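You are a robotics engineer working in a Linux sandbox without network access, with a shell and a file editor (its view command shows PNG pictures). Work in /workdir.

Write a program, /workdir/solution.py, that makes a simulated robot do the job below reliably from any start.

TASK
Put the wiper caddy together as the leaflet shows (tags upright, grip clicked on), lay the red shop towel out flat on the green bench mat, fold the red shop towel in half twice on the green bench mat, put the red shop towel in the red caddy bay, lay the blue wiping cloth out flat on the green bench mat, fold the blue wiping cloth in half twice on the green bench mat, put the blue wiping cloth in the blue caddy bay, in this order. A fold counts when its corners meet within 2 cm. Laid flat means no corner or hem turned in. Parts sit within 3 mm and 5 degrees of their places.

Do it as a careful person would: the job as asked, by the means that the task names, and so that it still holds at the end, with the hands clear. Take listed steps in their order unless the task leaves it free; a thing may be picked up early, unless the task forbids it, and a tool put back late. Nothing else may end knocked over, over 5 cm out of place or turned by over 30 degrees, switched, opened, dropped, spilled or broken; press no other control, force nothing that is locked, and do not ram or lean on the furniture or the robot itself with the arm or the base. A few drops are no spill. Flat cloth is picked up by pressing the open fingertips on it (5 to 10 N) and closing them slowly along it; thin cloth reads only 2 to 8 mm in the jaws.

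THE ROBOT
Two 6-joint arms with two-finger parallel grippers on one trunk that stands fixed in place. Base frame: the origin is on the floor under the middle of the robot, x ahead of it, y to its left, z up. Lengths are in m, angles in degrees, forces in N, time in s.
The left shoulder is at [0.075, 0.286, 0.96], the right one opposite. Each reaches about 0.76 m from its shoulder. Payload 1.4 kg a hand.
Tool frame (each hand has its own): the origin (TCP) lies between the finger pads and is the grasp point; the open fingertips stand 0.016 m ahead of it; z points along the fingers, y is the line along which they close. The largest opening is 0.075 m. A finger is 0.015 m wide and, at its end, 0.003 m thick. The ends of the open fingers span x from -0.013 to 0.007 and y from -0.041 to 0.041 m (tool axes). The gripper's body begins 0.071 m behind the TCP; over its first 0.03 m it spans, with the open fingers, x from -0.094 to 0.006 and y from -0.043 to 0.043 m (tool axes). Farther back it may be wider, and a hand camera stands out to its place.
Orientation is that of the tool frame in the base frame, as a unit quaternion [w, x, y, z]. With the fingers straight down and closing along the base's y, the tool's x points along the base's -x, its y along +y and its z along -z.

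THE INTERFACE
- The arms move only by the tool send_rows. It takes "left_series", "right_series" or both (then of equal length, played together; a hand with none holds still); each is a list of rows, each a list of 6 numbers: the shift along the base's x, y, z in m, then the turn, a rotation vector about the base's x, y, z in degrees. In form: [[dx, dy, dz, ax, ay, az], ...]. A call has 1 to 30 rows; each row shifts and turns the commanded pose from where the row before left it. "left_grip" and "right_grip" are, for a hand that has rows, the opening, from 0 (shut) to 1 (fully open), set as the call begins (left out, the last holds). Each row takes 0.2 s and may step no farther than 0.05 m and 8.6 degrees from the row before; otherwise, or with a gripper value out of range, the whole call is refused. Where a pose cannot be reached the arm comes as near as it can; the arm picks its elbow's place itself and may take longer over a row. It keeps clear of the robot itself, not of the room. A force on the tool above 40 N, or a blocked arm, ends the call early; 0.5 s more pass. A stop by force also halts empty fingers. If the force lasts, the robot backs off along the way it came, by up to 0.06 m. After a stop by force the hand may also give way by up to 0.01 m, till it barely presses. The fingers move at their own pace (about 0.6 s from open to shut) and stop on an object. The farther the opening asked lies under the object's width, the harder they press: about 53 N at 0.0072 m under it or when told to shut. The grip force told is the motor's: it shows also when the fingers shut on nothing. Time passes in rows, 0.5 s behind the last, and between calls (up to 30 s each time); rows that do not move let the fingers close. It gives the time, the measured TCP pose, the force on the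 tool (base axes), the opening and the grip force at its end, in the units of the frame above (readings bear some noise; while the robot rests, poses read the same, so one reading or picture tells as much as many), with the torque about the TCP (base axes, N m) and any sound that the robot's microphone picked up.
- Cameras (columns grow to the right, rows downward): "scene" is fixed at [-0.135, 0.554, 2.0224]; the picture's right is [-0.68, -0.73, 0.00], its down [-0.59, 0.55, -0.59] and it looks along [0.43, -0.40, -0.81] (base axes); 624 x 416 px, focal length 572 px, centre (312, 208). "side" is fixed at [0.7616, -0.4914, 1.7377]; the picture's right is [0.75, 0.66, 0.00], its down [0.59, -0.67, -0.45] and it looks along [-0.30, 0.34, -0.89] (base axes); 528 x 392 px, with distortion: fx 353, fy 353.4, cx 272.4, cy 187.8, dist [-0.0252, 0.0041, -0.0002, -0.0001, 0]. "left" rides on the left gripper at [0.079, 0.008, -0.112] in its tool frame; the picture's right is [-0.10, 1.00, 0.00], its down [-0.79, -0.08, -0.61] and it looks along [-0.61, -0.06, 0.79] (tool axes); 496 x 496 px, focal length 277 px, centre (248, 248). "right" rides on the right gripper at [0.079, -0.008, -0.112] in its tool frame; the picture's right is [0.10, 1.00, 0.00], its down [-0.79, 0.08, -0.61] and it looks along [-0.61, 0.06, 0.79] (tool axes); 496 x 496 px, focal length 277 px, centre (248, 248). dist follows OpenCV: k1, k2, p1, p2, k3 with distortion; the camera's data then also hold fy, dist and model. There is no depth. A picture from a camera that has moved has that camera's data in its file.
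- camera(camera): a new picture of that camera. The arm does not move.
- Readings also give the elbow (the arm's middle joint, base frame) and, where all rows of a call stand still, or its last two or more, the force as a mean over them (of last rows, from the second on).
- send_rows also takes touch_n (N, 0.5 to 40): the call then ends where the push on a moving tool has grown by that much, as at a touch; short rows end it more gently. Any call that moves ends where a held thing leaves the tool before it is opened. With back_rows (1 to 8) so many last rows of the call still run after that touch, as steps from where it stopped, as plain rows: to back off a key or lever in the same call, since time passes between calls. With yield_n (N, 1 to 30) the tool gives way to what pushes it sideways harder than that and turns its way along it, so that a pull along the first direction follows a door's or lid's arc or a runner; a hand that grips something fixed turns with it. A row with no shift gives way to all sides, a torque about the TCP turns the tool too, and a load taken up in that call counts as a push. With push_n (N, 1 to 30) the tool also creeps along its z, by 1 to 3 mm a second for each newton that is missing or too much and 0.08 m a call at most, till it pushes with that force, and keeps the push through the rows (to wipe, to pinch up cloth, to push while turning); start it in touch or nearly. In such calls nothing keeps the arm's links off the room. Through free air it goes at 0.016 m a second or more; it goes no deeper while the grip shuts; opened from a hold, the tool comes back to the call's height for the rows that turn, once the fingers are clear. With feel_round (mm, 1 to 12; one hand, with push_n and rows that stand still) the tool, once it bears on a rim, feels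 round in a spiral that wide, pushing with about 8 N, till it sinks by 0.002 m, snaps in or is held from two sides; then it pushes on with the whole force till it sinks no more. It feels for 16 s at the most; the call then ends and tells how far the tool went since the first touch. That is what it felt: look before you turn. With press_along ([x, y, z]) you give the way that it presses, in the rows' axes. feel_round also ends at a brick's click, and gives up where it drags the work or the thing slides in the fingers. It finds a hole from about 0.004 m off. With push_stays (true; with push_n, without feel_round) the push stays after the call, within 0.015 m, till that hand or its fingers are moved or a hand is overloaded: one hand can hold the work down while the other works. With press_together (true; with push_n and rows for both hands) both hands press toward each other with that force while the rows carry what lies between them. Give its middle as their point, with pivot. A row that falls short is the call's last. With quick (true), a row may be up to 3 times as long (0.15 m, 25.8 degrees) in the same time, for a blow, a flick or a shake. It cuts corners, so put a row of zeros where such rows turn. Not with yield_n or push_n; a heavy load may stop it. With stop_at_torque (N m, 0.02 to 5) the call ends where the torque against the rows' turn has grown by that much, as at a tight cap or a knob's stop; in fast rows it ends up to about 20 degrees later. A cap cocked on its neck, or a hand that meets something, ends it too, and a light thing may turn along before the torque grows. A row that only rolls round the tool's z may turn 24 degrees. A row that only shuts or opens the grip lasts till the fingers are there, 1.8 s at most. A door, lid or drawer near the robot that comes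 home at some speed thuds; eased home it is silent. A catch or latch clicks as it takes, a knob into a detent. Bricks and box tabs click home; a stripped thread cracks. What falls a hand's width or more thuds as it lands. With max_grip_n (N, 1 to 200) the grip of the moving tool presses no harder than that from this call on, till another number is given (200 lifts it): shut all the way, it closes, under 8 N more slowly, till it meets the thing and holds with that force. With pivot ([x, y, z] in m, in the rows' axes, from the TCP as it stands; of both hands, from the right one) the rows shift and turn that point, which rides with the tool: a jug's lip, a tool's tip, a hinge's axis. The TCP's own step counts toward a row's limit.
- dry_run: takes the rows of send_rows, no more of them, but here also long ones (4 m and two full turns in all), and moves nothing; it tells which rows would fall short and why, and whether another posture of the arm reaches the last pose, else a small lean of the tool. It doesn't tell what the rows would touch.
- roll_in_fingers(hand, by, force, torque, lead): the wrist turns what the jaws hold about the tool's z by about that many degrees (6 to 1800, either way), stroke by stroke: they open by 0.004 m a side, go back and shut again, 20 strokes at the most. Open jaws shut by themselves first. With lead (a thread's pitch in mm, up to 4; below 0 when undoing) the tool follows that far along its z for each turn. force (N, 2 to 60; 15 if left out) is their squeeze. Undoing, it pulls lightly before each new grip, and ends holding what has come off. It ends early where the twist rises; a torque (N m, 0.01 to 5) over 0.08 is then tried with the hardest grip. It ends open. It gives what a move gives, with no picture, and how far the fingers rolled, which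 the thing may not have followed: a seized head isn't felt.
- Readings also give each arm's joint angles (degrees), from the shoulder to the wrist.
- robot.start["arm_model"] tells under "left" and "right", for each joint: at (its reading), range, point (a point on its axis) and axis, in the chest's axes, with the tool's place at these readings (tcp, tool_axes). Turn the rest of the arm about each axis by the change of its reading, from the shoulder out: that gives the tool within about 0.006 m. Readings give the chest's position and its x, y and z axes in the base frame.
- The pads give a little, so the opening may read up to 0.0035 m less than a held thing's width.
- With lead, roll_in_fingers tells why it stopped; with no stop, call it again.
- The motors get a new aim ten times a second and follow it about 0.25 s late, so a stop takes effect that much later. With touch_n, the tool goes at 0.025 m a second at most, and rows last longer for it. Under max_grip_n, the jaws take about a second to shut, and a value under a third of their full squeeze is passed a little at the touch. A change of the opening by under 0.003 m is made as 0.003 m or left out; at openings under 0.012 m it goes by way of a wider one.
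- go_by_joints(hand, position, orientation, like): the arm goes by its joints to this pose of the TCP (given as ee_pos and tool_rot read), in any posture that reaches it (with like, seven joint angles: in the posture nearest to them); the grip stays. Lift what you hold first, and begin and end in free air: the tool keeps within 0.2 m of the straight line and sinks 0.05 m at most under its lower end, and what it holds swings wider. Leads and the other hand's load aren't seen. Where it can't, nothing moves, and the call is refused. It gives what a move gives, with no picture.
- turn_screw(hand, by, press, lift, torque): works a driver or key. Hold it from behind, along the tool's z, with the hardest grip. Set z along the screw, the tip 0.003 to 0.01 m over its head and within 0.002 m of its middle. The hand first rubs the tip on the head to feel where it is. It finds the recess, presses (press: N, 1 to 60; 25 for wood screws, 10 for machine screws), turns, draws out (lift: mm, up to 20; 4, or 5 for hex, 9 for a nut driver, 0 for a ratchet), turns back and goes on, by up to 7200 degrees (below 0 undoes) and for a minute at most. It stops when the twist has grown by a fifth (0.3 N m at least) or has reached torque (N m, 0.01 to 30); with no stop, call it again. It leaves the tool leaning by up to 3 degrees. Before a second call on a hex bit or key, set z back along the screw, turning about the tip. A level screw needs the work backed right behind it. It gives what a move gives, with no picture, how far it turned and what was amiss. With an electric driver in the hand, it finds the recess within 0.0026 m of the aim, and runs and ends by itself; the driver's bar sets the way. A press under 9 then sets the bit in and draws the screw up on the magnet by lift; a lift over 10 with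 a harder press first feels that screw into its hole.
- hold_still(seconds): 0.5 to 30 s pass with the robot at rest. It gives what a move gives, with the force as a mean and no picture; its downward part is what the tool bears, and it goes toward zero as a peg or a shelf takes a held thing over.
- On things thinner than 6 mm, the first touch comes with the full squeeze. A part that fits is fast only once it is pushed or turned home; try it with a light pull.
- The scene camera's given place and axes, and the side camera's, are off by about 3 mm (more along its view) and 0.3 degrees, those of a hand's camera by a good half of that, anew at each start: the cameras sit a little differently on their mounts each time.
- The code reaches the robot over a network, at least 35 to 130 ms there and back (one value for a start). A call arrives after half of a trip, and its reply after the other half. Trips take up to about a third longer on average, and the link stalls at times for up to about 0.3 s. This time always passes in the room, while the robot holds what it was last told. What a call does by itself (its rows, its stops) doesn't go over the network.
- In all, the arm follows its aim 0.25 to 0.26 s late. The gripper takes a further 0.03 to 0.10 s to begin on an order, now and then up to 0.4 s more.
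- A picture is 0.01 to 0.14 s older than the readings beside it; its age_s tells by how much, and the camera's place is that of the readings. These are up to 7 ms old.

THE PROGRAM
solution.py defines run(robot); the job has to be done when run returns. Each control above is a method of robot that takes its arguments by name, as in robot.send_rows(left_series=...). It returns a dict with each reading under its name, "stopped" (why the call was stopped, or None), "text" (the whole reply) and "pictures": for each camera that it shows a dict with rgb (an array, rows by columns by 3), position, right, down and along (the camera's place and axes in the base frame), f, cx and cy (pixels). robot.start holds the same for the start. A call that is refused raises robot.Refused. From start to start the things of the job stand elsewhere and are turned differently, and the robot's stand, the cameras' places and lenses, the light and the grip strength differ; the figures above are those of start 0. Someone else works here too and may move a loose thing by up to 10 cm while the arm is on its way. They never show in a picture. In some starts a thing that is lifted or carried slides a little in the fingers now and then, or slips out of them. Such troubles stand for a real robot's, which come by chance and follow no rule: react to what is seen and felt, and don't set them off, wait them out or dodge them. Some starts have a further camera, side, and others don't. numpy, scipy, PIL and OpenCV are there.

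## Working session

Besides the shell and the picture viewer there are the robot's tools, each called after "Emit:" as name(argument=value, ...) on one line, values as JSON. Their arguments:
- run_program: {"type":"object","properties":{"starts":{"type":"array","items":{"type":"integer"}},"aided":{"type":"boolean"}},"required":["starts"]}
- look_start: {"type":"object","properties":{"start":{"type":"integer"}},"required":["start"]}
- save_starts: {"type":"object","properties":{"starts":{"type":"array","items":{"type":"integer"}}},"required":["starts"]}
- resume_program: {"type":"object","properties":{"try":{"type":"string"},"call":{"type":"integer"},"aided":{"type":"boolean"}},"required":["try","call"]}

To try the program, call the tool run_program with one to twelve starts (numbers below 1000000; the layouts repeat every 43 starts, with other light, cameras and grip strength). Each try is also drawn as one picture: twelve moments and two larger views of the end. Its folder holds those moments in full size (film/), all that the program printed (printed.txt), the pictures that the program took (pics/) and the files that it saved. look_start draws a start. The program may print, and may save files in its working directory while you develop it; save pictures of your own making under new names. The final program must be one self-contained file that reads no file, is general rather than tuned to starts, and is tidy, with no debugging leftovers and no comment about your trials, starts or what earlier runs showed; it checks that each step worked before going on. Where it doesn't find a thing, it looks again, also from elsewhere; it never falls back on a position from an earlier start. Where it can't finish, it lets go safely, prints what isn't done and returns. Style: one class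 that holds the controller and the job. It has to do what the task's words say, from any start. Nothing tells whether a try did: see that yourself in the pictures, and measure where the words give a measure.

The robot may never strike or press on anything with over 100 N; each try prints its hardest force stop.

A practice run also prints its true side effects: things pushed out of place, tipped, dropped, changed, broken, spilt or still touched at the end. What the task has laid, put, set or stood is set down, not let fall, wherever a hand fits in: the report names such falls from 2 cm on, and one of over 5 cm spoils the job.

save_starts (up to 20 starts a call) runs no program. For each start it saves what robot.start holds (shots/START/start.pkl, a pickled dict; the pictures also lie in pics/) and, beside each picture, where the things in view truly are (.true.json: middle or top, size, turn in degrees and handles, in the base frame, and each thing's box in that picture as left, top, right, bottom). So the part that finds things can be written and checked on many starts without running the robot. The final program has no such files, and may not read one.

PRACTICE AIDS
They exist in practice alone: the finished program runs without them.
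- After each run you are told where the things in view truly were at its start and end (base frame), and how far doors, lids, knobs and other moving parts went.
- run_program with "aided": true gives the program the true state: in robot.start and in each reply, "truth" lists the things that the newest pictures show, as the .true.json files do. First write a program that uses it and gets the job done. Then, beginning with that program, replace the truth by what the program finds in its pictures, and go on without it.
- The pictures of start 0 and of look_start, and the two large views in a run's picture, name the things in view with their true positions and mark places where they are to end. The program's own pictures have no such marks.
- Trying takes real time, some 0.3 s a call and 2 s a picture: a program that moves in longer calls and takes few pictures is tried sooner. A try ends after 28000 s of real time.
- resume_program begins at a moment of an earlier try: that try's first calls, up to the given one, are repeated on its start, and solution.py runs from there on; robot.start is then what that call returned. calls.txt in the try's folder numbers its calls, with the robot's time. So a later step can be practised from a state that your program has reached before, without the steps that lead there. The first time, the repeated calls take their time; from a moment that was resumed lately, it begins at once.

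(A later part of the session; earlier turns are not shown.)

```bash
cd /workdir; cat src/20_core.py
```

```text
class CaddyJob:
    """The controller for both arms, and the job that it does with them."""

    def __init__(self, robot):
        self.robot = robot
        self.reading = robot.start
        self.bench = (BENCH_HEIGHT * Z, np.eye(3))
        self.caddy = self.leaflet = None
        self.parts = {}
        self.overview = []
        self.random = np.random.default_rng(0)
        self.command = {hand: self.read_pose(hand) for hand in HANDS}
        self.joints = {hand: arm_joints(hand, self.command[hand])[0] for hand in HANDS}
        self.play = {hand: np.zeros(6) for hand in HANDS}
        self.error = {hand: np.zeros(len(ERROR_SPREAD)) for hand in HANDS}
        self.doubt = {hand: np.diag(ERROR_SPREAD ** 2) for hand in HANDS}
        self.mount_shift = {hand: np.zeros(3) for hand in HANDS}
        self.mount = {hand: compose(inverse(self.read_pose(hand)), self.given_camera(robot.start['pictures'][hand]))
                      for hand in HANDS}
        self.gains = dict.fromkeys(robot.start['pictures'])
        self.fixed = {name: None for name in robot.start['pictures'] if name not in HANDS}

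    # ------------------------------------------------------------ where the hands are

    def read_pose(self, hand):
        """The tool's pose in the base frame as the motors tell it."""
        w, x, y, z = self.reading[hand + '_tool_rot']
        return np.array(self.reading[hand + '_ee_pos'], float), Rotation.from_quat([x, y, z, w]).as_matrix()

    def to_bench(self, hand, pose):
        """Where the tool truly is when the motors read this pose."""
        error = error_terms(hand, pose, self.play[hand]) @ self.error[hand]
        return compose(inverse(self.bench), nudged(pose, error))

    def to_motors(self, hand, pose, rounds=2):
        """What the motors read when the tool truly has this pose."""
        read = true = compose(self.bench, pose)
        for _ in range(rounds):
            read = nudged(true, -error_terms(hand, read, self.play[hand]) @ self.error[hand])
        return read

    def pose(self, hand):
        return self.to_bench(hand, self.read_pose(hand))

    def aim(self, hand):
        return self.to_bench(hand, self.command[hand])

    def trail(self, hand):
        """How far the tool lags behind its command."""
        return self.aim(hand)[0] - self.pose(hand)[0]

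    def opening(self, hand):
        return self.reading[hand + '_opening']

    def shoulder(self, hand):
        return carried(inverse(self.bench), ARM_FOOT * [1, SIDE[hand], 1])

    def bearing(self, hand, point):
        return heading(point - self.shoulder(hand))

    def room(self, hand, pose):
        """The least room, in degrees, that a joint has left at this pose."""
        return np.degrees(arm_joints(hand, self.to_motors(hand, pose, 1))[1])

    def within_reach(self, hand, pose, room=2.0, ahead=0.0):
        """The pose, leaning toward or away from the shoulder as little as the arm needs,
        about the point that lies so far ahead of the TCP."""
        read = self.to_motors(hand, pose, 1)
        axis = np.radians(toward(self.bearing(hand, pose[0] - pose[1] @ WRIST_TO_TCP) - 90))
        best = -np.inf, 0
        for lean in sorted(range(-40, 91, 2), key=abs):
            leaning = nudged(read, np.r_[0, 0, 0, lean * self.bench[1] @ axis], carried(read, ahead * Z))
            left = np.degrees(arm_joints(hand, leaning)[1])
            if left >= min(room, best[0] + 0.5):
                best = left, lean
            if left >= room:
                break
        return nudged(pose, np.r_[0, 0, 0, best[1] * axis], carried(pose, ahead * Z))

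    def balls(self, hand, pose):
        centres, radii = arm_balls(hand, compose(self.bench, pose))
        return carried(inverse(self.bench), centres), radii

    def trunk_gap(self, hand, pose):
        centres, radii = arm_balls(hand, compose(self.bench, pose))
        return (np.maximum(centres[:, 0] - TRUNK_FRONT, centres[:, 2] - TRUNK_TOP) - radii)[:len(HAND_BALLS) + 2].min()

    def pushing(self, hand, pose, force):
        """The command under which the soft joints hold this pose while the fingertips exert the force."""
        axes, points, tool = arm_axes(hand, arm_joints(hand, self.to_motors(hand, pose))[0])
        give = np.cross(axes, carried(tool, FINGERTIP * Z) - points) @ (self.bench[1] @ force) / JOINT_STIFFNESS
        return self.to_bench(hand, nudged(tool, give @ np.c_[np.cross(axes, tool[0] - points), axes]))

    def arm_gap(self, poses):
        """The least distance between the two arms; a hand that is not named stays where it is."""
        return ball_gap(*[self.balls(hand, poses.get(hand) or self.pose(hand)) for hand in HANDS])

    def clear_of_each_other(self, poses):
        """The poses, leaning apart about their fingertips as little as the arms need."""
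        for lean in range(0, 50, 2):
            leaning = {hand: nudged(pose, np.r_[0, 0, 0, np.radians(lean) * toward(-90 - 75 * SIDE[hand])],
                                    carried(pose, FINGERTIP * Z)) for hand, pose in poses.items()}
            if self.arm_gap(leaning) > 0.012:
                return leaning
        return poses

    def reach_down(self, hand, point, yaw=None, room=4.0):
        """The most upright pose at a point; the yaw follows the arm unless it is given."""
        point = np.asarray(point, float)
        yaw = self.bearing(hand, point) if yaw is None else yaw
        return self.within_reach(hand, (point, hand_rotation(yaw)), room)

    def tips(self, hand):
        return carried(self.pose(hand), FINGERTIP * Z)

    def tips_pose(self, hand, point, rotation):
        """A pose with the fingertips at a point, as near the rotation as the arm can reach."""
        return self.within_reach(hand, (point - FINGERTIP * rotation[:, 2], rotation), 4.0, FINGERTIP)

    # ------------------------------------------------------------ moving

    def send(self, paths, openings=None, **options):
        """Run the hands through poses given as the motors read them; tells whether they got through."""
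        count = len(next(iter(paths.values())))
        for part in np.array_split(np.arange(count), -(-count // 30)):
            poses = {hand: [self.command[hand]] + [path[i] for i in part] for hand, path in paths.items()}
            arguments = dict(options)
            for hand, path in poses.items():
                arguments[hand + '_series'] = [np.r_[b[0] - a[0], np.degrees(to_rotvec(b[1] @ a[1].T))].tolist()
                                               for a, b in zip(path, path[1:])]
            for hand, width in (openings or {}).items():
                arguments[hand + '_grip'] = float(np.clip(width / FULL_OPENING, 0, 1))
            self.note(self.robot.send_rows(**arguments))
            short = re.search(r'\brows? (\d+)', self.reading['text'])
            for hand, path in poses.items():
                if 'lies on the row' in self.reading['text']:
                    line = [nudged(a, share * np.r_[b[0] - a[0], to_rotvec(b[1] @ a[1].T)])
                            for a, b in zip(path, path[1:]) for share in np.linspace(0, 1, 21)]
                    self.command[hand] = min(line, key=lambda pose: length(pose[0] - self.reading[hand + '_ee_pos']))
                elif self.reading['stopped'] or hand + ' hand out of reach' in self.reading['text']:
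                    self.command[hand] = self.read_pose(hand)
                else:
                    self.command[hand] = path[min(int(short.group(1)), len(part))] if short else path[-1]
            if self.reading['stopped'] or short:
                return False
        return True

    def note(self, reading):
        """Take in a reading, and follow on which side of its backlash each joint lies."""
        self.reading = reading
        for hand in HANDS:
            q = arm_joints(hand, self.read_pose(hand))[0]
            self.play[hand] = np.clip(self.play[hand] + (q - self.joints[hand]) / 0.004, -1, 1)
            self.joints[hand] = q

    def wrist_state(self, hand, pose):
        """Swing and yaw of a pose, the yaw counted so that the wrist never has to pass its stop."""
        swing, yaw = swing_and_yaw(pose[1])
        middle = self.bearing(hand, pose[0] - pose[1] @ WRIST_TO_TCP)
        return np.r_[np.degrees(swing), middle + wrap(yaw - middle)]

    def move(self, goals, speed=0.2, spin=38.0, openings=None, rest=0, **options):
        """Move each hand in straight lines to its pose, or through its list of poses."""
        routes = {hand: [self.aim(hand)] + (goal if isinstance(goal, list) else [goal]) for hand, goal in goals.items()}
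        paths = {hand: [] for hand in routes}
        for leg in range(len(next(iter(routes.values()))) - 1):
            ends = {hand: [np.r_[pose[0], self.wrist_state(hand, pose)] for pose in route[leg:leg + 2]]
                    for hand, route in routes.items()}
            seconds = max(max(length(b[:3] - a[:3]) / speed, length(b[3:] - a[3:]) / spin) for a, b in ends.values())
            rows = int(seconds / 0.2 + 0.98) or 1
            for row in range(rows):
                poses = {}
                for hand, (a, b) in ends.items():
                    state = a + (b - a) * (row + 1) / rows
                    rotation = from_rotvec(np.radians(state[3:6])) @ hand_rotation(state[6])
                    out = (state[:3] - self.shoulder(hand)) * [1, 1, 0]
                    position = state[:3] + max(0, NEAREST_REACH - length(out)) * unit(out)
                    poses[hand] = self.within_reach(hand, (position, rotation), 1.0)
                for hand, pose in self.clear_of_each_other(poses).items():
                    paths[hand].append(self.inside_stops(hand, self.to_motors(hand, pose)))
        paths = self.subdivided(paths, 3 if options.get('quick') else 1)
        return self.send({hand: path + path[-1:] * rest for hand, path in paths.items()}, openings, **options)

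    @staticmethod
    def inside_stops(hand, pose):
        q, room = arm_joints(hand, pose)
        return pose if room >= 0 else arm_axes(hand, np.clip(q, *JOINT_RANGE.T))[2]

    def move_on(self, goals, **options):
        """A short move that allows for how far each tool now trails its command."""
        trail = {hand: twist_between(self.pose(hand), self.aim(hand)) for hand in goals}
        return self.move({hand: [nudged(pose, trail[hand]) for pose in (goal if isinstance(goal, list) else [goal])]
                          for hand, goal in goals.items()}, **options)

    def subdivided(self, paths, allowance):
        """The paths with further rows put in wherever a step is too long for one."""
        last = {hand: self.command[hand] for hand in paths}
        finer = {hand: [] for hand in paths}
        for poses in zip(*paths.values()):
            steps = {hand: np.r_[pose[0] - last[hand][0], to_rotvec(pose[1] @ last[hand][1].T)]
                     for hand, pose in zip(paths, poses)}
            rows = 1 + int(max(max(length(s[:3]) / 0.049, length(s[3:]) / 0.148) for s in steps.values()) / allowance)
            for hand, step in steps.items():
                finer[hand] += [nudged(last[hand], step * (row + 1) / rows) for row in range(rows)]
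                last[hand] = finer[hand][-1]
        return finer

    def follow(self, steps, **options):
        """Move through steps, each of which gives a pose for every hand that takes part."""
        return self.move({hand: [step[hand] for step in steps] for hand in steps[0]}, **options)

    def shift(self, hands, shift, **options):
        return self.move({hand: shifted(self.aim(hand), shift) for hand in hands}, **options)

    def set_fingers(self, openings, rows=1, **options):
        return self.send({hand: [self.command[hand]] * rows for hand in openings}, openings, **options)

    def park_pose(self, hand):
        return self.reach_down(hand, at_height(self.shoulder(hand) + 0.24 * toward(35 * SIDE[hand]), 0.25))

    def park(self, *hands):
        self.move({hand: self.park_pose(hand) for hand in hands})

    # ------------------------------------------------------------ seeing

    @staticmethod
    def given_camera(picture):
        axes = np.array([picture['right'], picture['down'], picture['along']], float).T
        return np.array(picture['position'], float), Rotation.from_matrix(axes).as_matrix()

    def make_view(self, name, picture):
        """A picture with its colour masks and the best known place of its camera."""
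        lens = picture.get('dist')
        if self.gains[name] is None:
            self.gains[name] = white_balance(picture['rgb'])
        image = picture['rgb'].astype(np.float32) * (1 if self.gains[name] is None else self.gains[name])
        view = {'name': name, 'image': image, **colour_masks(image),
                'focus': np.array([picture['f'], picture.get('fy', picture['f'])], float),
                'centre': np.array([picture['cx'], picture['cy']], float) - 0.5,
                'lens': np.zeros(2) if lens is None else np.array(lens[:2], float)}
        if name in HANDS:
            view['tool'] = self.to_bench(name, compose(self.given_camera(picture), inverse(self.mount[name])))
            view['camera'] = compose(view['tool'], shifted(self.mount[name], self.mount_shift[name]))
        else:
            view['camera'] = self.fixed[name] or compose(inverse(self.bench), self.given_camera(picture))
        balls = [ball for hand in HANDS if hand != name for ball in zip(*self.balls(hand, self.pose(hand)))]
        view['clear'] = 1 - hidden_pixels(view, self.opening(name) if name in HANDS else 0, balls)
        return view

    def picture(self, name):
        return self.make_view(name, self.robot.camera(camera=name)['pictures'][name])

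    def look(self, hand):
        """A picture from a hand, placed by the mat and the caddy in it; the arm's error is learnt from that."""
        view = self.picture(hand)
        if length(self.read_pose(hand)[0] - self.command[hand][0]) > 0.016:
            self.command[hand] = self.read_pose(hand)
        terms = error_terms(hand, self.read_pose(hand), self.play[hand])
        terms = np.kron(np.eye(2), self.bench[1].T) @ terms
        covariance = terms @ self.doubt[hand] @ terms.T + np.diag(POSE_NOISE ** 2)
        twist, information = self.register(view, view['tool'][0], covariance)
        view['tool'] = nudged(view['tool'], twist)
        spread = self.doubt[hand] @ terms.T
        self.error[hand] = self.error[hand] + spread @ np.linalg.solve(covariance, twist)
        gain = np.linalg.solve(np.eye(6) + information @ covariance, information)
        self.doubt[hand] = self.doubt[hand] - spread @ ((gain + gain.T) / 2) @ spread.T
        return view

    def open_edges(self, view, colour):
        """The outline points of a colour that the caddy's walls and parts do not cause."""
        pixels = outline_points(view, view[colour])
        if self.caddy is None or not len(pixels):
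            return pixels
        parts = covered(view, [box_corners(place, PART_SIZE[name]) for name, place in self.parts.items()])
        pixels = pixels[sample(parts, pixels) == 0]
        at_rim = carried(inverse(self.caddy), on_plane(view, pixels, CADDY_TOP))[:, :2]
        outside = (abs(at_rim) - CADDY_HALF).max(1)
        return pixels[outside > 0.015] if colour == 'green' else pixels[outside < -0.012]

    def register(self, view, about, covariance):
        """Fit the camera's place, and the caddy's, to the edges of the mat and the bays' coloured floors."""
        edges = {colour: self.open_edges(view, colour) for colour in ('green', 'red', 'blue')}

        def misfit(x):
            camera = nudged(view['camera'], x[:6], about)
            off = [rectangle_misfit(view, edges['green'], camera, (MAT_TOP * Z, np.eye(3)), MAT_HALF)]
            for colour in BAY_X if self.caddy else ():
                caddy = nudged(self.caddy, np.array([x[6], x[7], 0, 0, 0, x[8]]))
                patch = compose(caddy, (np.array([BAY_X[colour], 0, PATCH_TOP]), np.eye(3)))
                off.append(rectangle_misfit(view, edges[colour], camera, patch, PATCH_HALF) + 0.2)
            return np.concatenate(off)

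        joint = np.diag(np.r_[np.zeros(6), 0.002, 0.002, 0.01] ** 2)
        joint[:6, :6] = covariance
        widest = max(4.0, 1.5 * view['focus'][0] * np.sqrt(np.diag(covariance)[3:].max()))
        scales = np.r_[np.geomspace(widest, 0.7, int(4 * np.log(widest / 0.7))), 0.7]
        x, information, off = robust_fit(misfit, joint, scales)
        view['support'] = int((abs(off) < 1).sum())
        view['caddy moved'] = np.sign(abs(off[len(edges['green']):]) - 1.5).sum() > 25
        if view['support'] < 40:
            return np.zeros(6), np.zeros((6, 6))
        view['camera'] = nudged(view['camera'], x[:6], about)
        if self.caddy:
            self.caddy = nudged(self.caddy, np.array([x[6], x[7], 0, 0, 0, x[8]]))
        loose = information[6:, 6:] + np.linalg.inv(joint[6:, 6:])
        return x[:6], information[:6, :6] - information[:6, 6:] @ np.linalg.solve(loose, information[6:, :6])

    @staticmethod
    def match_rectangles(views, rectangles, low, high, yaws):
        """The level pose that best lays coloured rectangles (colour, x of the middle, half size)
        over what the views show, and the share of them that is seen."""
        step = 0.006
        grid = level_grid(low, high, step, PATCH_TOP)
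        seen = {colour: np.max([sample(view[colour], project(view, grid)) for view in views], 0).astype(np.float32)
                for colour, _, _ in rectangles}
        around = level_grid([-0.27, -0.27], [0.271, 0.271], step, 0.0)
        best = None
        for yaw in yaws:
            score = 0
            for colour, middle, half in rectangles:
                off = (abs((around @ turn(Z, yaw))[..., :2] - [middle, 0]) - half).max(-1)
                kernel = (off < 0) - 0.5 * ((off >= 0) & (off < 0.025))
                score = score + cv2.filter2D(seen[colour], -1, kernel / (off < 0).sum(), borderType=cv2.BORDER_CONSTANT)
            if best is None or score.max() > best[0]:
                best = score.max(), at_height(grid.reshape(-1, 3)[score.argmax()], 0.0), turn(Z, yaw)
        return best[1:], best[0] / len(rectangles)

    def find_mat(self):
        """Set the bench frame on the green mat."""
        views = [self.picture(name) for name in self.fixed]
        for attempt in range(4):
            mat, share = self.match_rectangles(views, [('green', 0.0, MAT_HALF)], (0.0, -0.9), (1.0, 0.9), range(-42, 43, 3))
            if share > 0.75:
                break
            hand = HANDS[attempt % 2]
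            self.move({hand: self.reach_down(hand, [0.35, 0.1 * SIDE[hand] * (attempt // 2 * 2 + 1), 0.36])})
            views.append(self.picture(hand))
            self.park(hand)
        else:
            raise RuntimeError('the green mat is not to be seen')
        edges = [outline_points(view, view['green'], 2) for view in views]

        def place(x):
            return nudged(mat, np.array([x[0], x[1], 0, 0, 0, x[2]]))

        def misfit(x):
            return np.concatenate([rectangle_misfit(view, pixels, view['camera'], shifted(place(x), MAT_TOP * Z), MAT_HALF)
                                   for view, pixels in zip(views, edges)])

        self.bench = compose(self.bench, place(robust_fit(misfit, np.diag([0.02, 0.02, 0.05]) ** 2, [8, 6, 4, 4])[0]))

    def find_caddy(self):
        """Find the caddy by the coloured floors of its bays; gives a view of it."""
        bays = [(colour, x, PATCH_HALF) for colour, x in BAY_X.items()]
        for target in ((0.02, -0.25, 0), (0.1, -0.36, 0), (0.0, -0.14, 0)):
            self.fly({'right': self.view_pose('right', target, 0.46, 0, 14)})
            self.caddy = None
            caddy, share = self.match_rectangles([self.look('right')], bays, (-0.35, -0.7), (0.45, 0.7), range(-180, 180, 4))
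            if share > 0.6:
                self.caddy = caddy
                return self.look('right')
        raise RuntimeError('the caddy is not to be seen')

    def view_pose(self, hand, target, distance, yaw=None, slant=8.0):
        """A pose from which the hand's camera sees the target clear of the fingers, slant degrees off plumb."""
        target = np.asarray(target, float)
        yaw = self.bearing(hand, target) if yaw is None else yaw
        sight = turn(Y, -14) @ Z
        for lean in sorted(range(-45, 70, 3), key=abs):
            rotation = turn(toward(self.bearing(hand, target) - 90), lean) @ hand_rotation(yaw, slant - 14)
            pose = target - rotation @ (distance * sight + self.mount[hand][0]), rotation
            if self.room(hand, pose) > 3 and length((pose[0] - self.shoulder(hand))[:2]) > NEAREST_REACH + 0.02:
                return pose
        return self.reach_down(hand, target + (distance - 0.1) * Z)

    def calibrate(self):
        """Find the mat and the caddy, and learn each arm's and each camera's error from pictures of them."""
        self.park(*HANDS)
        self.find_mat()
        views = []
        for hand in HANDS:
            ahead = self.bearing(hand, np.zeros(3))
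            for target, distance, yaw, slant in (((0, 0, 0), 0.46, 0, 14), ((0.02, 0, 0), 0.36, 55, 14),
                                                 ((-0.03, 0, 0), 0.34, -55, 14), ((0, 0.12 * SIDE[hand], 0), 0.36, 0, 35)):
                self.move({hand: self.view_pose(hand, target, distance, ahead + yaw, slant)})
                views.append(self.look(hand))
            if hand == 'left':
                self.park(hand)
        views = [views[0], views[4], self.find_caddy()]
        self.park('right')
        for name in self.fixed:
            view = self.picture(name)
            caddy = self.caddy
            self.register(view, view['camera'][0], np.diag([0.012] * 3 + [0.008] * 3) ** 2)
            self.fixed[name], self.caddy = view['camera'], caddy
            views.append(view)
        self.leaflet = search_leaflet(views)
```

```bash
cd /workdir; cat src/30_assembly.py; cat src/40_cloth.py
```

```text
    # ------------------------------------------------------------ finding and taking the parts

    def gap_to_things(self, hand, pose, opening, but=None):
        """The least distance from a hand to the caddy and the parts, and from all but its fingers to the bench."""
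        centres, radii = (values[6:] for values in self.balls(hand, pose))
        jaws = jaw_points(pose, opening)
        boxes = [(compose(self.caddy, (np.array(foot), np.eye(3))), size) for foot, size in CADDY_WALLS]
        boxes += [(self.leaflet, LEAFLET_SIZE)] + [(place, PART_SIZE[name]) for name, place in self.parts.items() if name != but]
        return min((centres[:, 2] - radii).min(),
                   *(min(box_gap(jaws, *box).min(), (box_gap(centres, *box) - radii).min()) for box in boxes))

    def fly(self, goals, height=0.15, **options):
        """Move the hands to their poses over the top of everything on the bench."""
        return self.move({hand: [(at_height(position, max(position[2], height)), rotation)
                                 for position, rotation in (self.aim(hand), goal)] + [goal]
                          for hand, goal in goals.items()}, **options)

    def find_part(self, name):
        """Search the bench for a part, and make sure of it from close by; gives the close views."""
        places = level_grid((-0.18, -0.66), (0.45, 0.2), 0.004, PART_FOOT[name]).reshape(-1, 3)
        places = places[(abs(carried(inverse(self.caddy), places)[:, :2]) - CADDY_HALF).max(1) > 0.01]
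        for attempt in range(4):
            if attempt or not self.overview:
                self.overview = []
                for target, yaw in (((0.2, -0.08, 0), 20), ((0.25, -0.35, 0), -5), ((0.15, -0.48, 0), -45), ((-0.04, -0.5, 0), -75)):
                    self.fly({'right': self.view_pose('right', target, 0.4, yaw + 12 * attempt, 26)}, openings={'right': 0.0})
                    self.overview.append(self.look('right'))
            place = search_part(name, self.overview, places)[0]
            views = self.inspect_part(name, place)
            if views:
                return views
            if attempt:
                places = places[length(places - place[0]) > 0.03]
        raise RuntimeError(f'the {name} is not to be found standing on the bench')

    def inspect_part(self, name, place):
        """Fix a part's pose from two close views; gives them, or None if the part is not there."""
        views = []
        top = carried(place, PART_SIZE[name][2] * Z)
        for off in (-45, 15):
            self.fly({'right': self.view_pose('right', top, 0.24, self.bearing('right', top) + off, 28)}, openings={'right': 0.03})
            views.append(self.look('right'))
        near = level_grid(place[0] - 0.012, place[0] + 0.012, 0.003, PART_FOOT[name]).reshape(-1, 3)
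        place, match = search_part(name, views, near)
        say('INSPECT', name, match, place[0], heading(place[1][:, 0]))
        if match < PART_MATCH:
            return None
        self.parts[name] = place
        return views

    def plan_grasp(self, name):
        """The right hand's most upright pose, and its opening, for taking a part across its thickness."""
        place, size = self.parts[name], PART_SIZE[name]
        if name == 'grip':
            choices = itertools.product(range(-24, 65, 4), range(-32, 33, 4), (0, 15, -15, 30, -30, 42, -42, 54, -54), (0, 0.015, 0.028))
        else:
            choices = itertools.product(range(-24, 67, 3), [0], range(-15, 16, 5), (0, 0.008, 0.015))
        choices = sorted(choices, key=lambda c: np.hypot(c[0], 1.5 * c[1]) + abs(c[2]) + 700 * c[3])
        for (lean, roll, skew, nearer), way in itertools.product(choices, (0, 180)):
            rotation = turn(Z, way + skew) @ turn(X, roll) @ hand_rotation(0, lean)
            overlap = {'grip': 0.009 + 0.012 * rotation[2, 2] ** 4, 'divider': 0.034}.get(name, 0.027)
            tips = at_height(0.006 * rotation[:, 2] - nearer * toward(way), size[2] - overlap)
            pose = compose(place, (tips - FINGERTIP * rotation[:, 2], rotation))
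            if arm_joints('right', compose(self.bench, pose))[1] < -0.12:
                continue
            path = [pose, shifted(pose, 0.03 * Z), shifted(pose, -0.02 * pose[1][:, 2])]
            if min(self.room('right', p) for p in path) > 3:
                opening = next((width for width in np.arange(size[1] + 0.015, FULL_OPENING, 0.004)
                                if box_gap(jaw_points(pose, width), place, size).min() > 0.003), None)
                if opening and all(self.gap_to_things('right', p, opening, name) > 0.003 for p in path):
                    say('GRASP', name, lean, roll, skew, nearer, way, round(opening, 3))
                    return pose, opening
        raise RuntimeError(f'the {name} is out of reach')

    def holds_part(self, name):
        return -0.0036 < self.opening('right') - PART_SIZE[name][1] < 0.006

    def take_part(self, name, views, wary):
        """Grasp a part and lift it clear; gives its pose in the right hand, or None if that failed.
        When wary, the hand stays off unless its last look shows the part still there."""
        grasp, opening = self.plan_grasp(name)
        back = -grasp[1][:, 2]
        self.fly({'right': shifted(grasp, 0.02 * back + 0.035 * Z)}, openings={'right': opening}, max_grip_n=200)
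        views = views + [self.look('right')]
        planned = self.parts[name]
        say('LAST', fit_standing_part(name, views[-1:], planned)[1])
        if wary and fit_standing_part(name, views[-1:], planned)[1] < PART_MATCH / 2:
            return None
        place = fit_standing_part(name, views, planned)[0]
        grasp = compose(place, compose(inverse(planned), grasp))
        self.move({'right': shifted(grasp, 0.02 * back + 0.012 * Z)}, speed=0.06)
        self.move_on({'right': grasp}, speed=0.04)
        held = compose(inverse(self.pose('right')), place)
        self.set_fingers({'right': 0.0})
        self.report(name)
        if self.holds_part(name) and abs(held[1][1, 0]) < 0.35:
            if self.shift(['right'], 0.035 * Z, speed=0.05) and self.holds_part(name):
                del self.parts[name]
                return held
        self.set_fingers({'right': self.opening('right') + 0.015})
        self.shift(['right'], 0.02 * back + 0.03 * Z, speed=0.08)
        return None

    def set_on_mat(self, name, held):
        """Set the part in the right hand down on the mat, where it can be taken from straight above."""
        place = np.array([-0.01, -0.04, MAT_TOP]), turn(Z, heading((self.aim('right')[1] @ held[1])[:, 0]))
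        pose = compose(place, inverse(held))
        self.fly({'right': shifted(pose, 0.012 * Z)})
        self.move_on({'right': shifted(pose, -0.002 * Z)}, speed=0.03)
        self.set_fingers({'right': PART_SIZE[name][1] + 0.014})
        self.shift(['right'], -0.04 * pose[1][:, 2], speed=0.08)
        self.parts[name] = place

    # ------------------------------------------------------------ putting the caddy together

    def seat_of(self, name):
        """Where a part belongs."""
        position, yaw = PART_SEAT[name]
        return compose(self.caddy, (np.array(position), turn(Z, yaw)))

    def held_for(self, place, held):
        """How the hand holds a part, counted that way round in which it best reaches a place with it."""
        across = np.sign(held[1][1, 1]) * Y
        held = held[0] * [1, 0, 1], from_rotvec(np.cross(held[1][:, 1], across)) @ held[1]
        return max((compose(held, (np.zeros(3), turn(Z, way))) for way in (0, 180)),
                   key=lambda held: self.room('right', compose(place, inverse(held))))

    def show_part(self, name, held):
        """Hold a part over the mat, and give its pose in the hand as both hands' cameras show it."""
        place = np.array([0.04, -0.07, 0.025]), np.eye(3)
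        held = self.held_for(place, held)
        self.fly({'right': compose(place, inverse(held)), 'left': self.view_pose('left', place[0], 0.36, -70, 50)}, CARRY_HEIGHT)
        views = [self.look(hand) for hand in HANDS]
        self.park('left')
        tool = views[1]['tool']
        fits = [fit_part(name, part_pieces(name), views, compose(tool, held), np.array([0.003 * k, 0.001, 0.003 * k, 0.01, 0.04 * k, 0.01]))
                for k in (1, 3)]
        say('INHAND', name, [round(float(f[1]), 2) for f in fits], *[((compose(inverse(compose(tool, held)), f[0])[0] * 1000).round(1), np.degrees(to_rotvec(compose(tool, held)[1].T @ f[0][1])).round(1)) for f in fits])
        place, match = fits[int(fits[1][1] > fits[0][1] + 0.04)]
        return compose(inverse(tool), place) if match > PART_MATCH - 0.1 else held

    def fit_in(self, name, held):
        """Carry the part in the right hand to its seat and put it in; tells whether it went in."""
        held = self.held_for(self.seat_of(name), held)
        corner, mouth = PART_SIZE[name][0] / 2 * X, PART_MOUTH[name]

        def tool(along, aside, height, rise=0.0):
            tilt = from_rotvec(rise / PART_SIZE[name][0] * Y)
            return compose(compose(self.seat_of(name), (corner + [along, aside, height] - tilt @ corner, tilt)), inverse(held))

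        def offset():
            return carried(inverse(self.seat_of(name)), compose(self.pose('right'), held)[0])

        def down_to(height):
            off = offset()
            return self.holds_part(name) and off[2] < height and abs(off[1]) < 0.0045 and abs(off[0]) < 0.0065

        self.fly({'right': tool(0, 0, mouth + 0.025)}, CARRY_HEIGHT)
        if not self.holds_part(name):
            return False
        self.parts[name] = compose(self.pose('right'), held)
        moved = self.look('right')['caddy moved']
        del self.parts[name]
        if moved:
            return False
        self.report(name, held)
        if name == 'grip':
            self.move({'right': tool(0, 0, mouth + 0.01)}, speed=0.05)
            self.move_on({'right': tool(0, 0, mouth + 0.003)}, speed=0.03)
            self.report(name, held)
            self.move_on({'right': tool(0, 0, mouth - 0.009)}, speed=0.03)
            self.report(name, held)
            rim = offset()[2]
            for along in (0, 0.0025, -0.0025, 0.005, -0.005):
                if not down_to(mouth - 0.005) and self.holds_part(name):
                    self.move({'right': [tool(along, 0.003, rim + 0.003), tool(along, 0.003, rim - 0.003),
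                                         tool(along, -0.006, rim - 0.005), tool(along, 0.001, rim - 0.012)]}, speed=0.02)
                    self.report(name, held)
            went_in = down_to(mouth - 0.005) and self.push_home(shifted(self.pose('right'), -offset()[2] * Z))
            self.report(name, held)
        else:
            lead, wall = (0.0035, 0.0) if name == 'divider' else (0.006, 0.005)
            self.move({'right': tool(-lead, wall, mouth + 0.011, 0.012)}, speed=0.05)
            self.move_on({'right': tool(-lead, wall, mouth + 0.005, 0.012)}, speed=0.03)
            self.report(name, held)
            self.move_on({'right': [tool(-lead, -wall, mouth + 0.005, 0.012), tool(-lead, -wall, mouth - 0.006, 0.012),
                                    tool(0.005, -wall, mouth - 0.006, 0.012), tool(0.004, -wall, mouth - 0.008),
                                    tool(0, 0, mouth - 0.014)]}, speed=0.02, spin=8)
            self.report(name, held)
            lowest = next((h for h in np.arange(-0.003, mouth - 0.014, 0.002)
                           if self.gap_to_things('right', tool(0, 0, h), 0.01) > 0.001), mouth - 0.014)
            went_in = down_to(mouth - 0.007) and self.move({'right': tool(0, 0, lowest)}, speed=0.03) and down_to(max(lowest, 0) + 0.007)
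            self.report(name, held)
        if not went_in:
            self.move({'right': tool(0, 0, mouth + 0.02)}, speed=0.04)
        return went_in

    def push_home(self, pose):
        """Push straight down from a pose, ever harder, until a click is heard; tells whether it was."""
        for force in (14, 22, 30):
            self.move({'right': self.pushing('right', pose, -force * Z)}, speed=0.04, rest=1)
            clicked = bool(re.search(r'heard:.*(snap|click)', self.reading['text']))
            if clicked or self.reading['stopped']:
                break
        self.move({'right': pose}, speed=0.08)
        return clicked

    def off_seat(self, name):
        """How far a part is seen to be from its seat, as a twist in the seat's axes; None if it is not seen there."""
        seat, views = self.seat_of(name), []
        top = carried(seat, PART_SIZE[name][2] * Z)
        for yaw, slant in ((65, 55), (95, 50)) if 'tag' in name else ((-35, 35), (35, 35)):
            self.fly({'right': self.view_pose('right', top, 0.24, yaw, slant)}, openings={'right': 0.03})
            views.append(self.look('right'))
        place, match = fit_part(name, part_pieces(name, 0.05), views, self.seat_of(name), np.array([0.002, 0.001, 0.005, 0.01, 0.05, 0.01]))
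        off = compose(inverse(self.seat_of(name)), place)
        say('SEAT', name, round(match, 2), (off[0] * 1000).round(1), np.degrees(to_rotvec(off[1])).round(1))
        return np.r_[off[0], to_rotvec(off[1])] if match > PART_MATCH - 0.1 else None

    def assemble(self, name):
        views = self.find_part(name)
        for attempt in range(7):
            held = self.take_part(name, views, attempt % 2 == 0)
            if held and (name != 'grip' or self.pose('right')[1][2, 2] < -0.998):
                self.mark('taken')
                for again in range(4):
                    if self.fit_in(name, held):
                        self.set_fingers({'right': PART_SIZE[name][1] + 0.012})
                        self.shift(['right'], 0.05 * Z, speed=0.08)
                        self.parts[name] = self.seat_of(name)
                        return self.off_seat(name)
                    if not self.holds_part(name):
                        raise RuntimeError('DROPPED ' + name)
                    self.find_caddy()
                    held = self.show_part(name, held)
            if held:
                self.set_on_mat(name, held)
            views = self.inspect_part(name, self.parts.pop(name))
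            if not views:
                self.overview = []
                views = self.find_part(name)

    # ------------------------------------------------------------ finding and pinching cloth

    def survey(self, colour):
        """The shape of a cloth on the mat, from both hands' cameras."""
        self.move({hand: self.within_reach(hand, (np.array([-0.13, 0.13 * SIDE[hand], 0.33]),
                                                  hand_rotation(-20 * SIDE[hand])), 4.0) for hand in HANDS},
                  openings=dict.fromkeys(HANDS, 0.0))
        return self.whole_cloth(colour, [self.look(hand) for hand in HANDS])

    def whole_cloth(self, colour, views):
        """The cloth's shape, with further looks at whatever part of it the views miss."""
        places = [(-0.08, 0.33), (0.17, 0.33), (0.0, 0.0), (0.05, 0.45), (0.2, 0.1)]
        for _ in range(5):
            cloth = cloth_shape(colour, views)
            if cloth and len(cloth['unseen']) < 4:
                break
            place = cloth['unseen'][len(cloth['unseen']) // 2] if cloth else places.pop(0)
            if cloth:
                place = place + 0.3 * (cloth['middle'] - place)
            hand = 'left' if place[1] > -0.02 else 'right'
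            self.move({hand: self.view_pose(hand, at_height(place, 0), 0.4), OTHER[hand]: self.park_pose(OTHER[hand])})
            views.append(self.look(hand))
        return cloth_shape(colour, views)

    @staticmethod
    def on_cloth(point, rotation):
        """The pose at which the fingertips' lowest edge lies on flat cloth at a point."""
        height = CLOTH_TOP + max(-0.007 * rotation[2, 0], 0.013 * rotation[2, 0])
        return at_height(point, height) - FINGERTIP * rotation[:, 2], rotation

    def over_cloth(self, hand, point, height, yaw, lean, tilt=np.zeros(3)):
        """A pose with the fingertips at a height over flat cloth, leaning less where the trunk is in the way."""
        for lean in np.arange(lean, -31, -5):
            pose = shifted(self.on_cloth(point, tipped(tilt) @ hand_rotation(yaw, lean)), height * Z)
            pose = self.within_reach(hand, pose, 2.0, FINGERTIP)
            if self.trunk_gap(hand, pose) > 0.027:
                break
        return pose

    def stances(self, hand, choices, opening):
        """For choices of (cost, yaw, points): the ways to set both fingertips level on the cloth
        at those points, as (cost, poses, the arm's balls at each), cheapest first."""
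        found = []
        for (cost, yaw, points), lean in itertools.product(choices, range(-10, 51, 10)):
            poses = [self.on_cloth(point, hand_rotation(yaw, lean)) for point in points]
            if arm_joints(hand, compose(self.bench, poses[0]))[1] > -0.2:
                room = min(self.room(hand, pose) for pose in poses)
                if room > 3:
                    found.append((cost + (lean / 22) ** 2 + max(0, 12 - room) / 10, poses))
        clear = ((cost, poses, [self.balls(hand, pose) for pose in poses])
                 for cost, poses in sorted(found, key=lambda stance: stance[0])
                 if all(self.trunk_gap(hand, pose) > 0.035 and self.gap_to_things(hand, pose, opening) > 0.008 for pose in poses))
        return list(itertools.islice(clear, 45))

    def pinch_stances(self, hand, cloth, target, width, yaw=None):
        """The stances for pinching near a target, with the ridge along yaw if that is given."""
        first = self.bearing(hand, at_height(target, 0)) if yaw is None else yaw
        choices = []
        for off in range(-165, 181, 15):
            spot = pinch_spot(cloth, target, first + off, width)
            cost = length(spot - target) / 0.012 + abs(off) / 120 + (0 if yaw is None else abs(wrap(off, 180)) / 20)
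            choices.append((cost, first + off, [spot]))
        return self.stances(hand, choices, width)

    @staticmethod
    def best_stance(stances):
        """Of each hand's stances the cheapest that keep the arms apart: their poses (None if there are none) and cost."""
        for chosen in sorted(itertools.product(*stances.values()), key=lambda chosen: sum(stance[0] for stance in chosen)):
            if len(chosen) == 1 or min(map(ball_gap, chosen[0][2], chosen[1][2])) > 0.03:
                return {hand: stance[1] for hand, stance in zip(stances, chosen)}, sum(stance[0] for stance in chosen)
        return None, np.inf

    def stroke(self, lines, force=3.5):
        """Press the shut fingertips on the cloth at the start of each hand's line and slide it to the line's end."""
        stances = {}
        for hand, (start, end) in lines.items():
            ahead = self.bearing(hand, at_height(start, 0))
            stances[hand] = self.stances(hand, [(abs(off) / 120, ahead + off, [start, end]) for off in range(-105, 106, 15)], 0.0)
        poses = self.best_stance(stances)[0]
        if poses is None:
            return False
        say('STROKE', {h: self.wrist_state(h, p[0]).round().tolist() for h, p in poses.items()}, lines)
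        self.plan({hand: path[0] for hand, path in poses.items()})
        ways = {hand: unit(at_height(end - start, 0)) for hand, (start, end) in lines.items()}
        self.hover({hand: shifted(path[0], -0.015 * ways[hand]) for hand, path in poses.items()}, 0.0)
        trail = {hand: self.trail(hand) for hand in poses}
        self.press({hand: path[0] for hand, path in poses.items()}, force)
        say('STROKE on', [(self.tips(h) * 1000).round() for h in poses])
        self.move({hand: shifted(self.pushing(hand, path[1], force * (0.9 * ways[hand] - Z)), trail[hand])
                   for hand, path in poses.items()}, speed=0.06)
        lack = {hand: np.clip((path[1][0] - self.pose(hand)[0]) @ ways[hand], 0, 0.015) for hand, path in poses.items()}
        if max(lack.values()) > 0.003:
            self.move({hand: shifted(self.aim(hand), lack[hand] * ways[hand]) for hand in poses}, speed=0.05)
        say('STROKE off', [(self.tips(h) * 1000).round() for h in poses])
        self.move({hand: [shifted(self.pose(hand), rise * Z) for rise in (0.012, 0.06)] for hand in poses}, speed=0.12)
        return True

    def hover(self, poses, opening):
        """Bring the hands to just above poses on the bench."""
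        height = max(0.1, min(self.pose(hand)[0][2] for hand in poses) - 0.18)
        return self.move({hand: [shifted(pose, height * Z), shifted(pose, 0.014 * Z)] for hand, pose in poses.items()},
                         openings=dict.fromkeys(poses, opening), max_grip_n=200)

    def holds_cloth(self, hands):
        return all(self.opening(hand) > 0.0008 for hand in hands)

    def press(self, poses, force):
        """Set the fingertips down at the poses and press on the bench."""
        trail = {hand: self.aim(hand)[0] - self.pose(hand)[0] for hand in poses}
        return self.move({hand: [shifted(pose, trail[hand]), shifted(self.pushing(hand, pose, -force * Z), trail[hand])]
                          for hand, pose in poses.items()}, speed=0.035)

    def pinch(self, poses, width):
        """Press the open fingertips on the cloth and close them; tells whether every hand has caught it."""
        height = max(0.1, min(self.pose(hand)[0][2] for hand in poses) - 0.18)
        route = {hand: [shifted(pose, height * Z), shifted(pose, 0.012 * Z)] for hand, pose in poses.items()}
        for attempt in range(3):
            if not self.move(route, openings=dict.fromkeys(route, width + 0.006 * attempt), max_grip_n=200):
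                return False
            self.press({hand: poses[hand] for hand in route}, PINCH_FORCE)
            self.set_fingers(dict.fromkeys(route, 0.0))
            route = {hand: [shifted(pose, rise * Z) for rise in (0.02, 0.03, 0.012)]
                     for hand, pose in poses.items() if not self.holds_cloth([hand])}
            if not route:
                break
            self.move({hand: path[0] for hand, path in route.items()})
        self.move({hand: shifted(pose, 0.03 * Z) for hand, pose in poses.items()}, speed=0.1, openings=dict.fromkeys(poses, 0.0))
        return self.holds_cloth(poses)

    def let_go(self, hands, width=0.03):
        self.set_fingers(dict.fromkeys(hands, width))
        self.shift(hands, 0.08 * Z)

    def put_down(self, hands):
        """Give up a grip: lower whatever cloth the hands hold, and let go of it."""
        self.move({hand: shifted(self.pose(hand), (0.012 - self.tips(hand)[2]) * Z) for hand in hands}, speed=0.08)
        self.let_go(hands)
        return False
```

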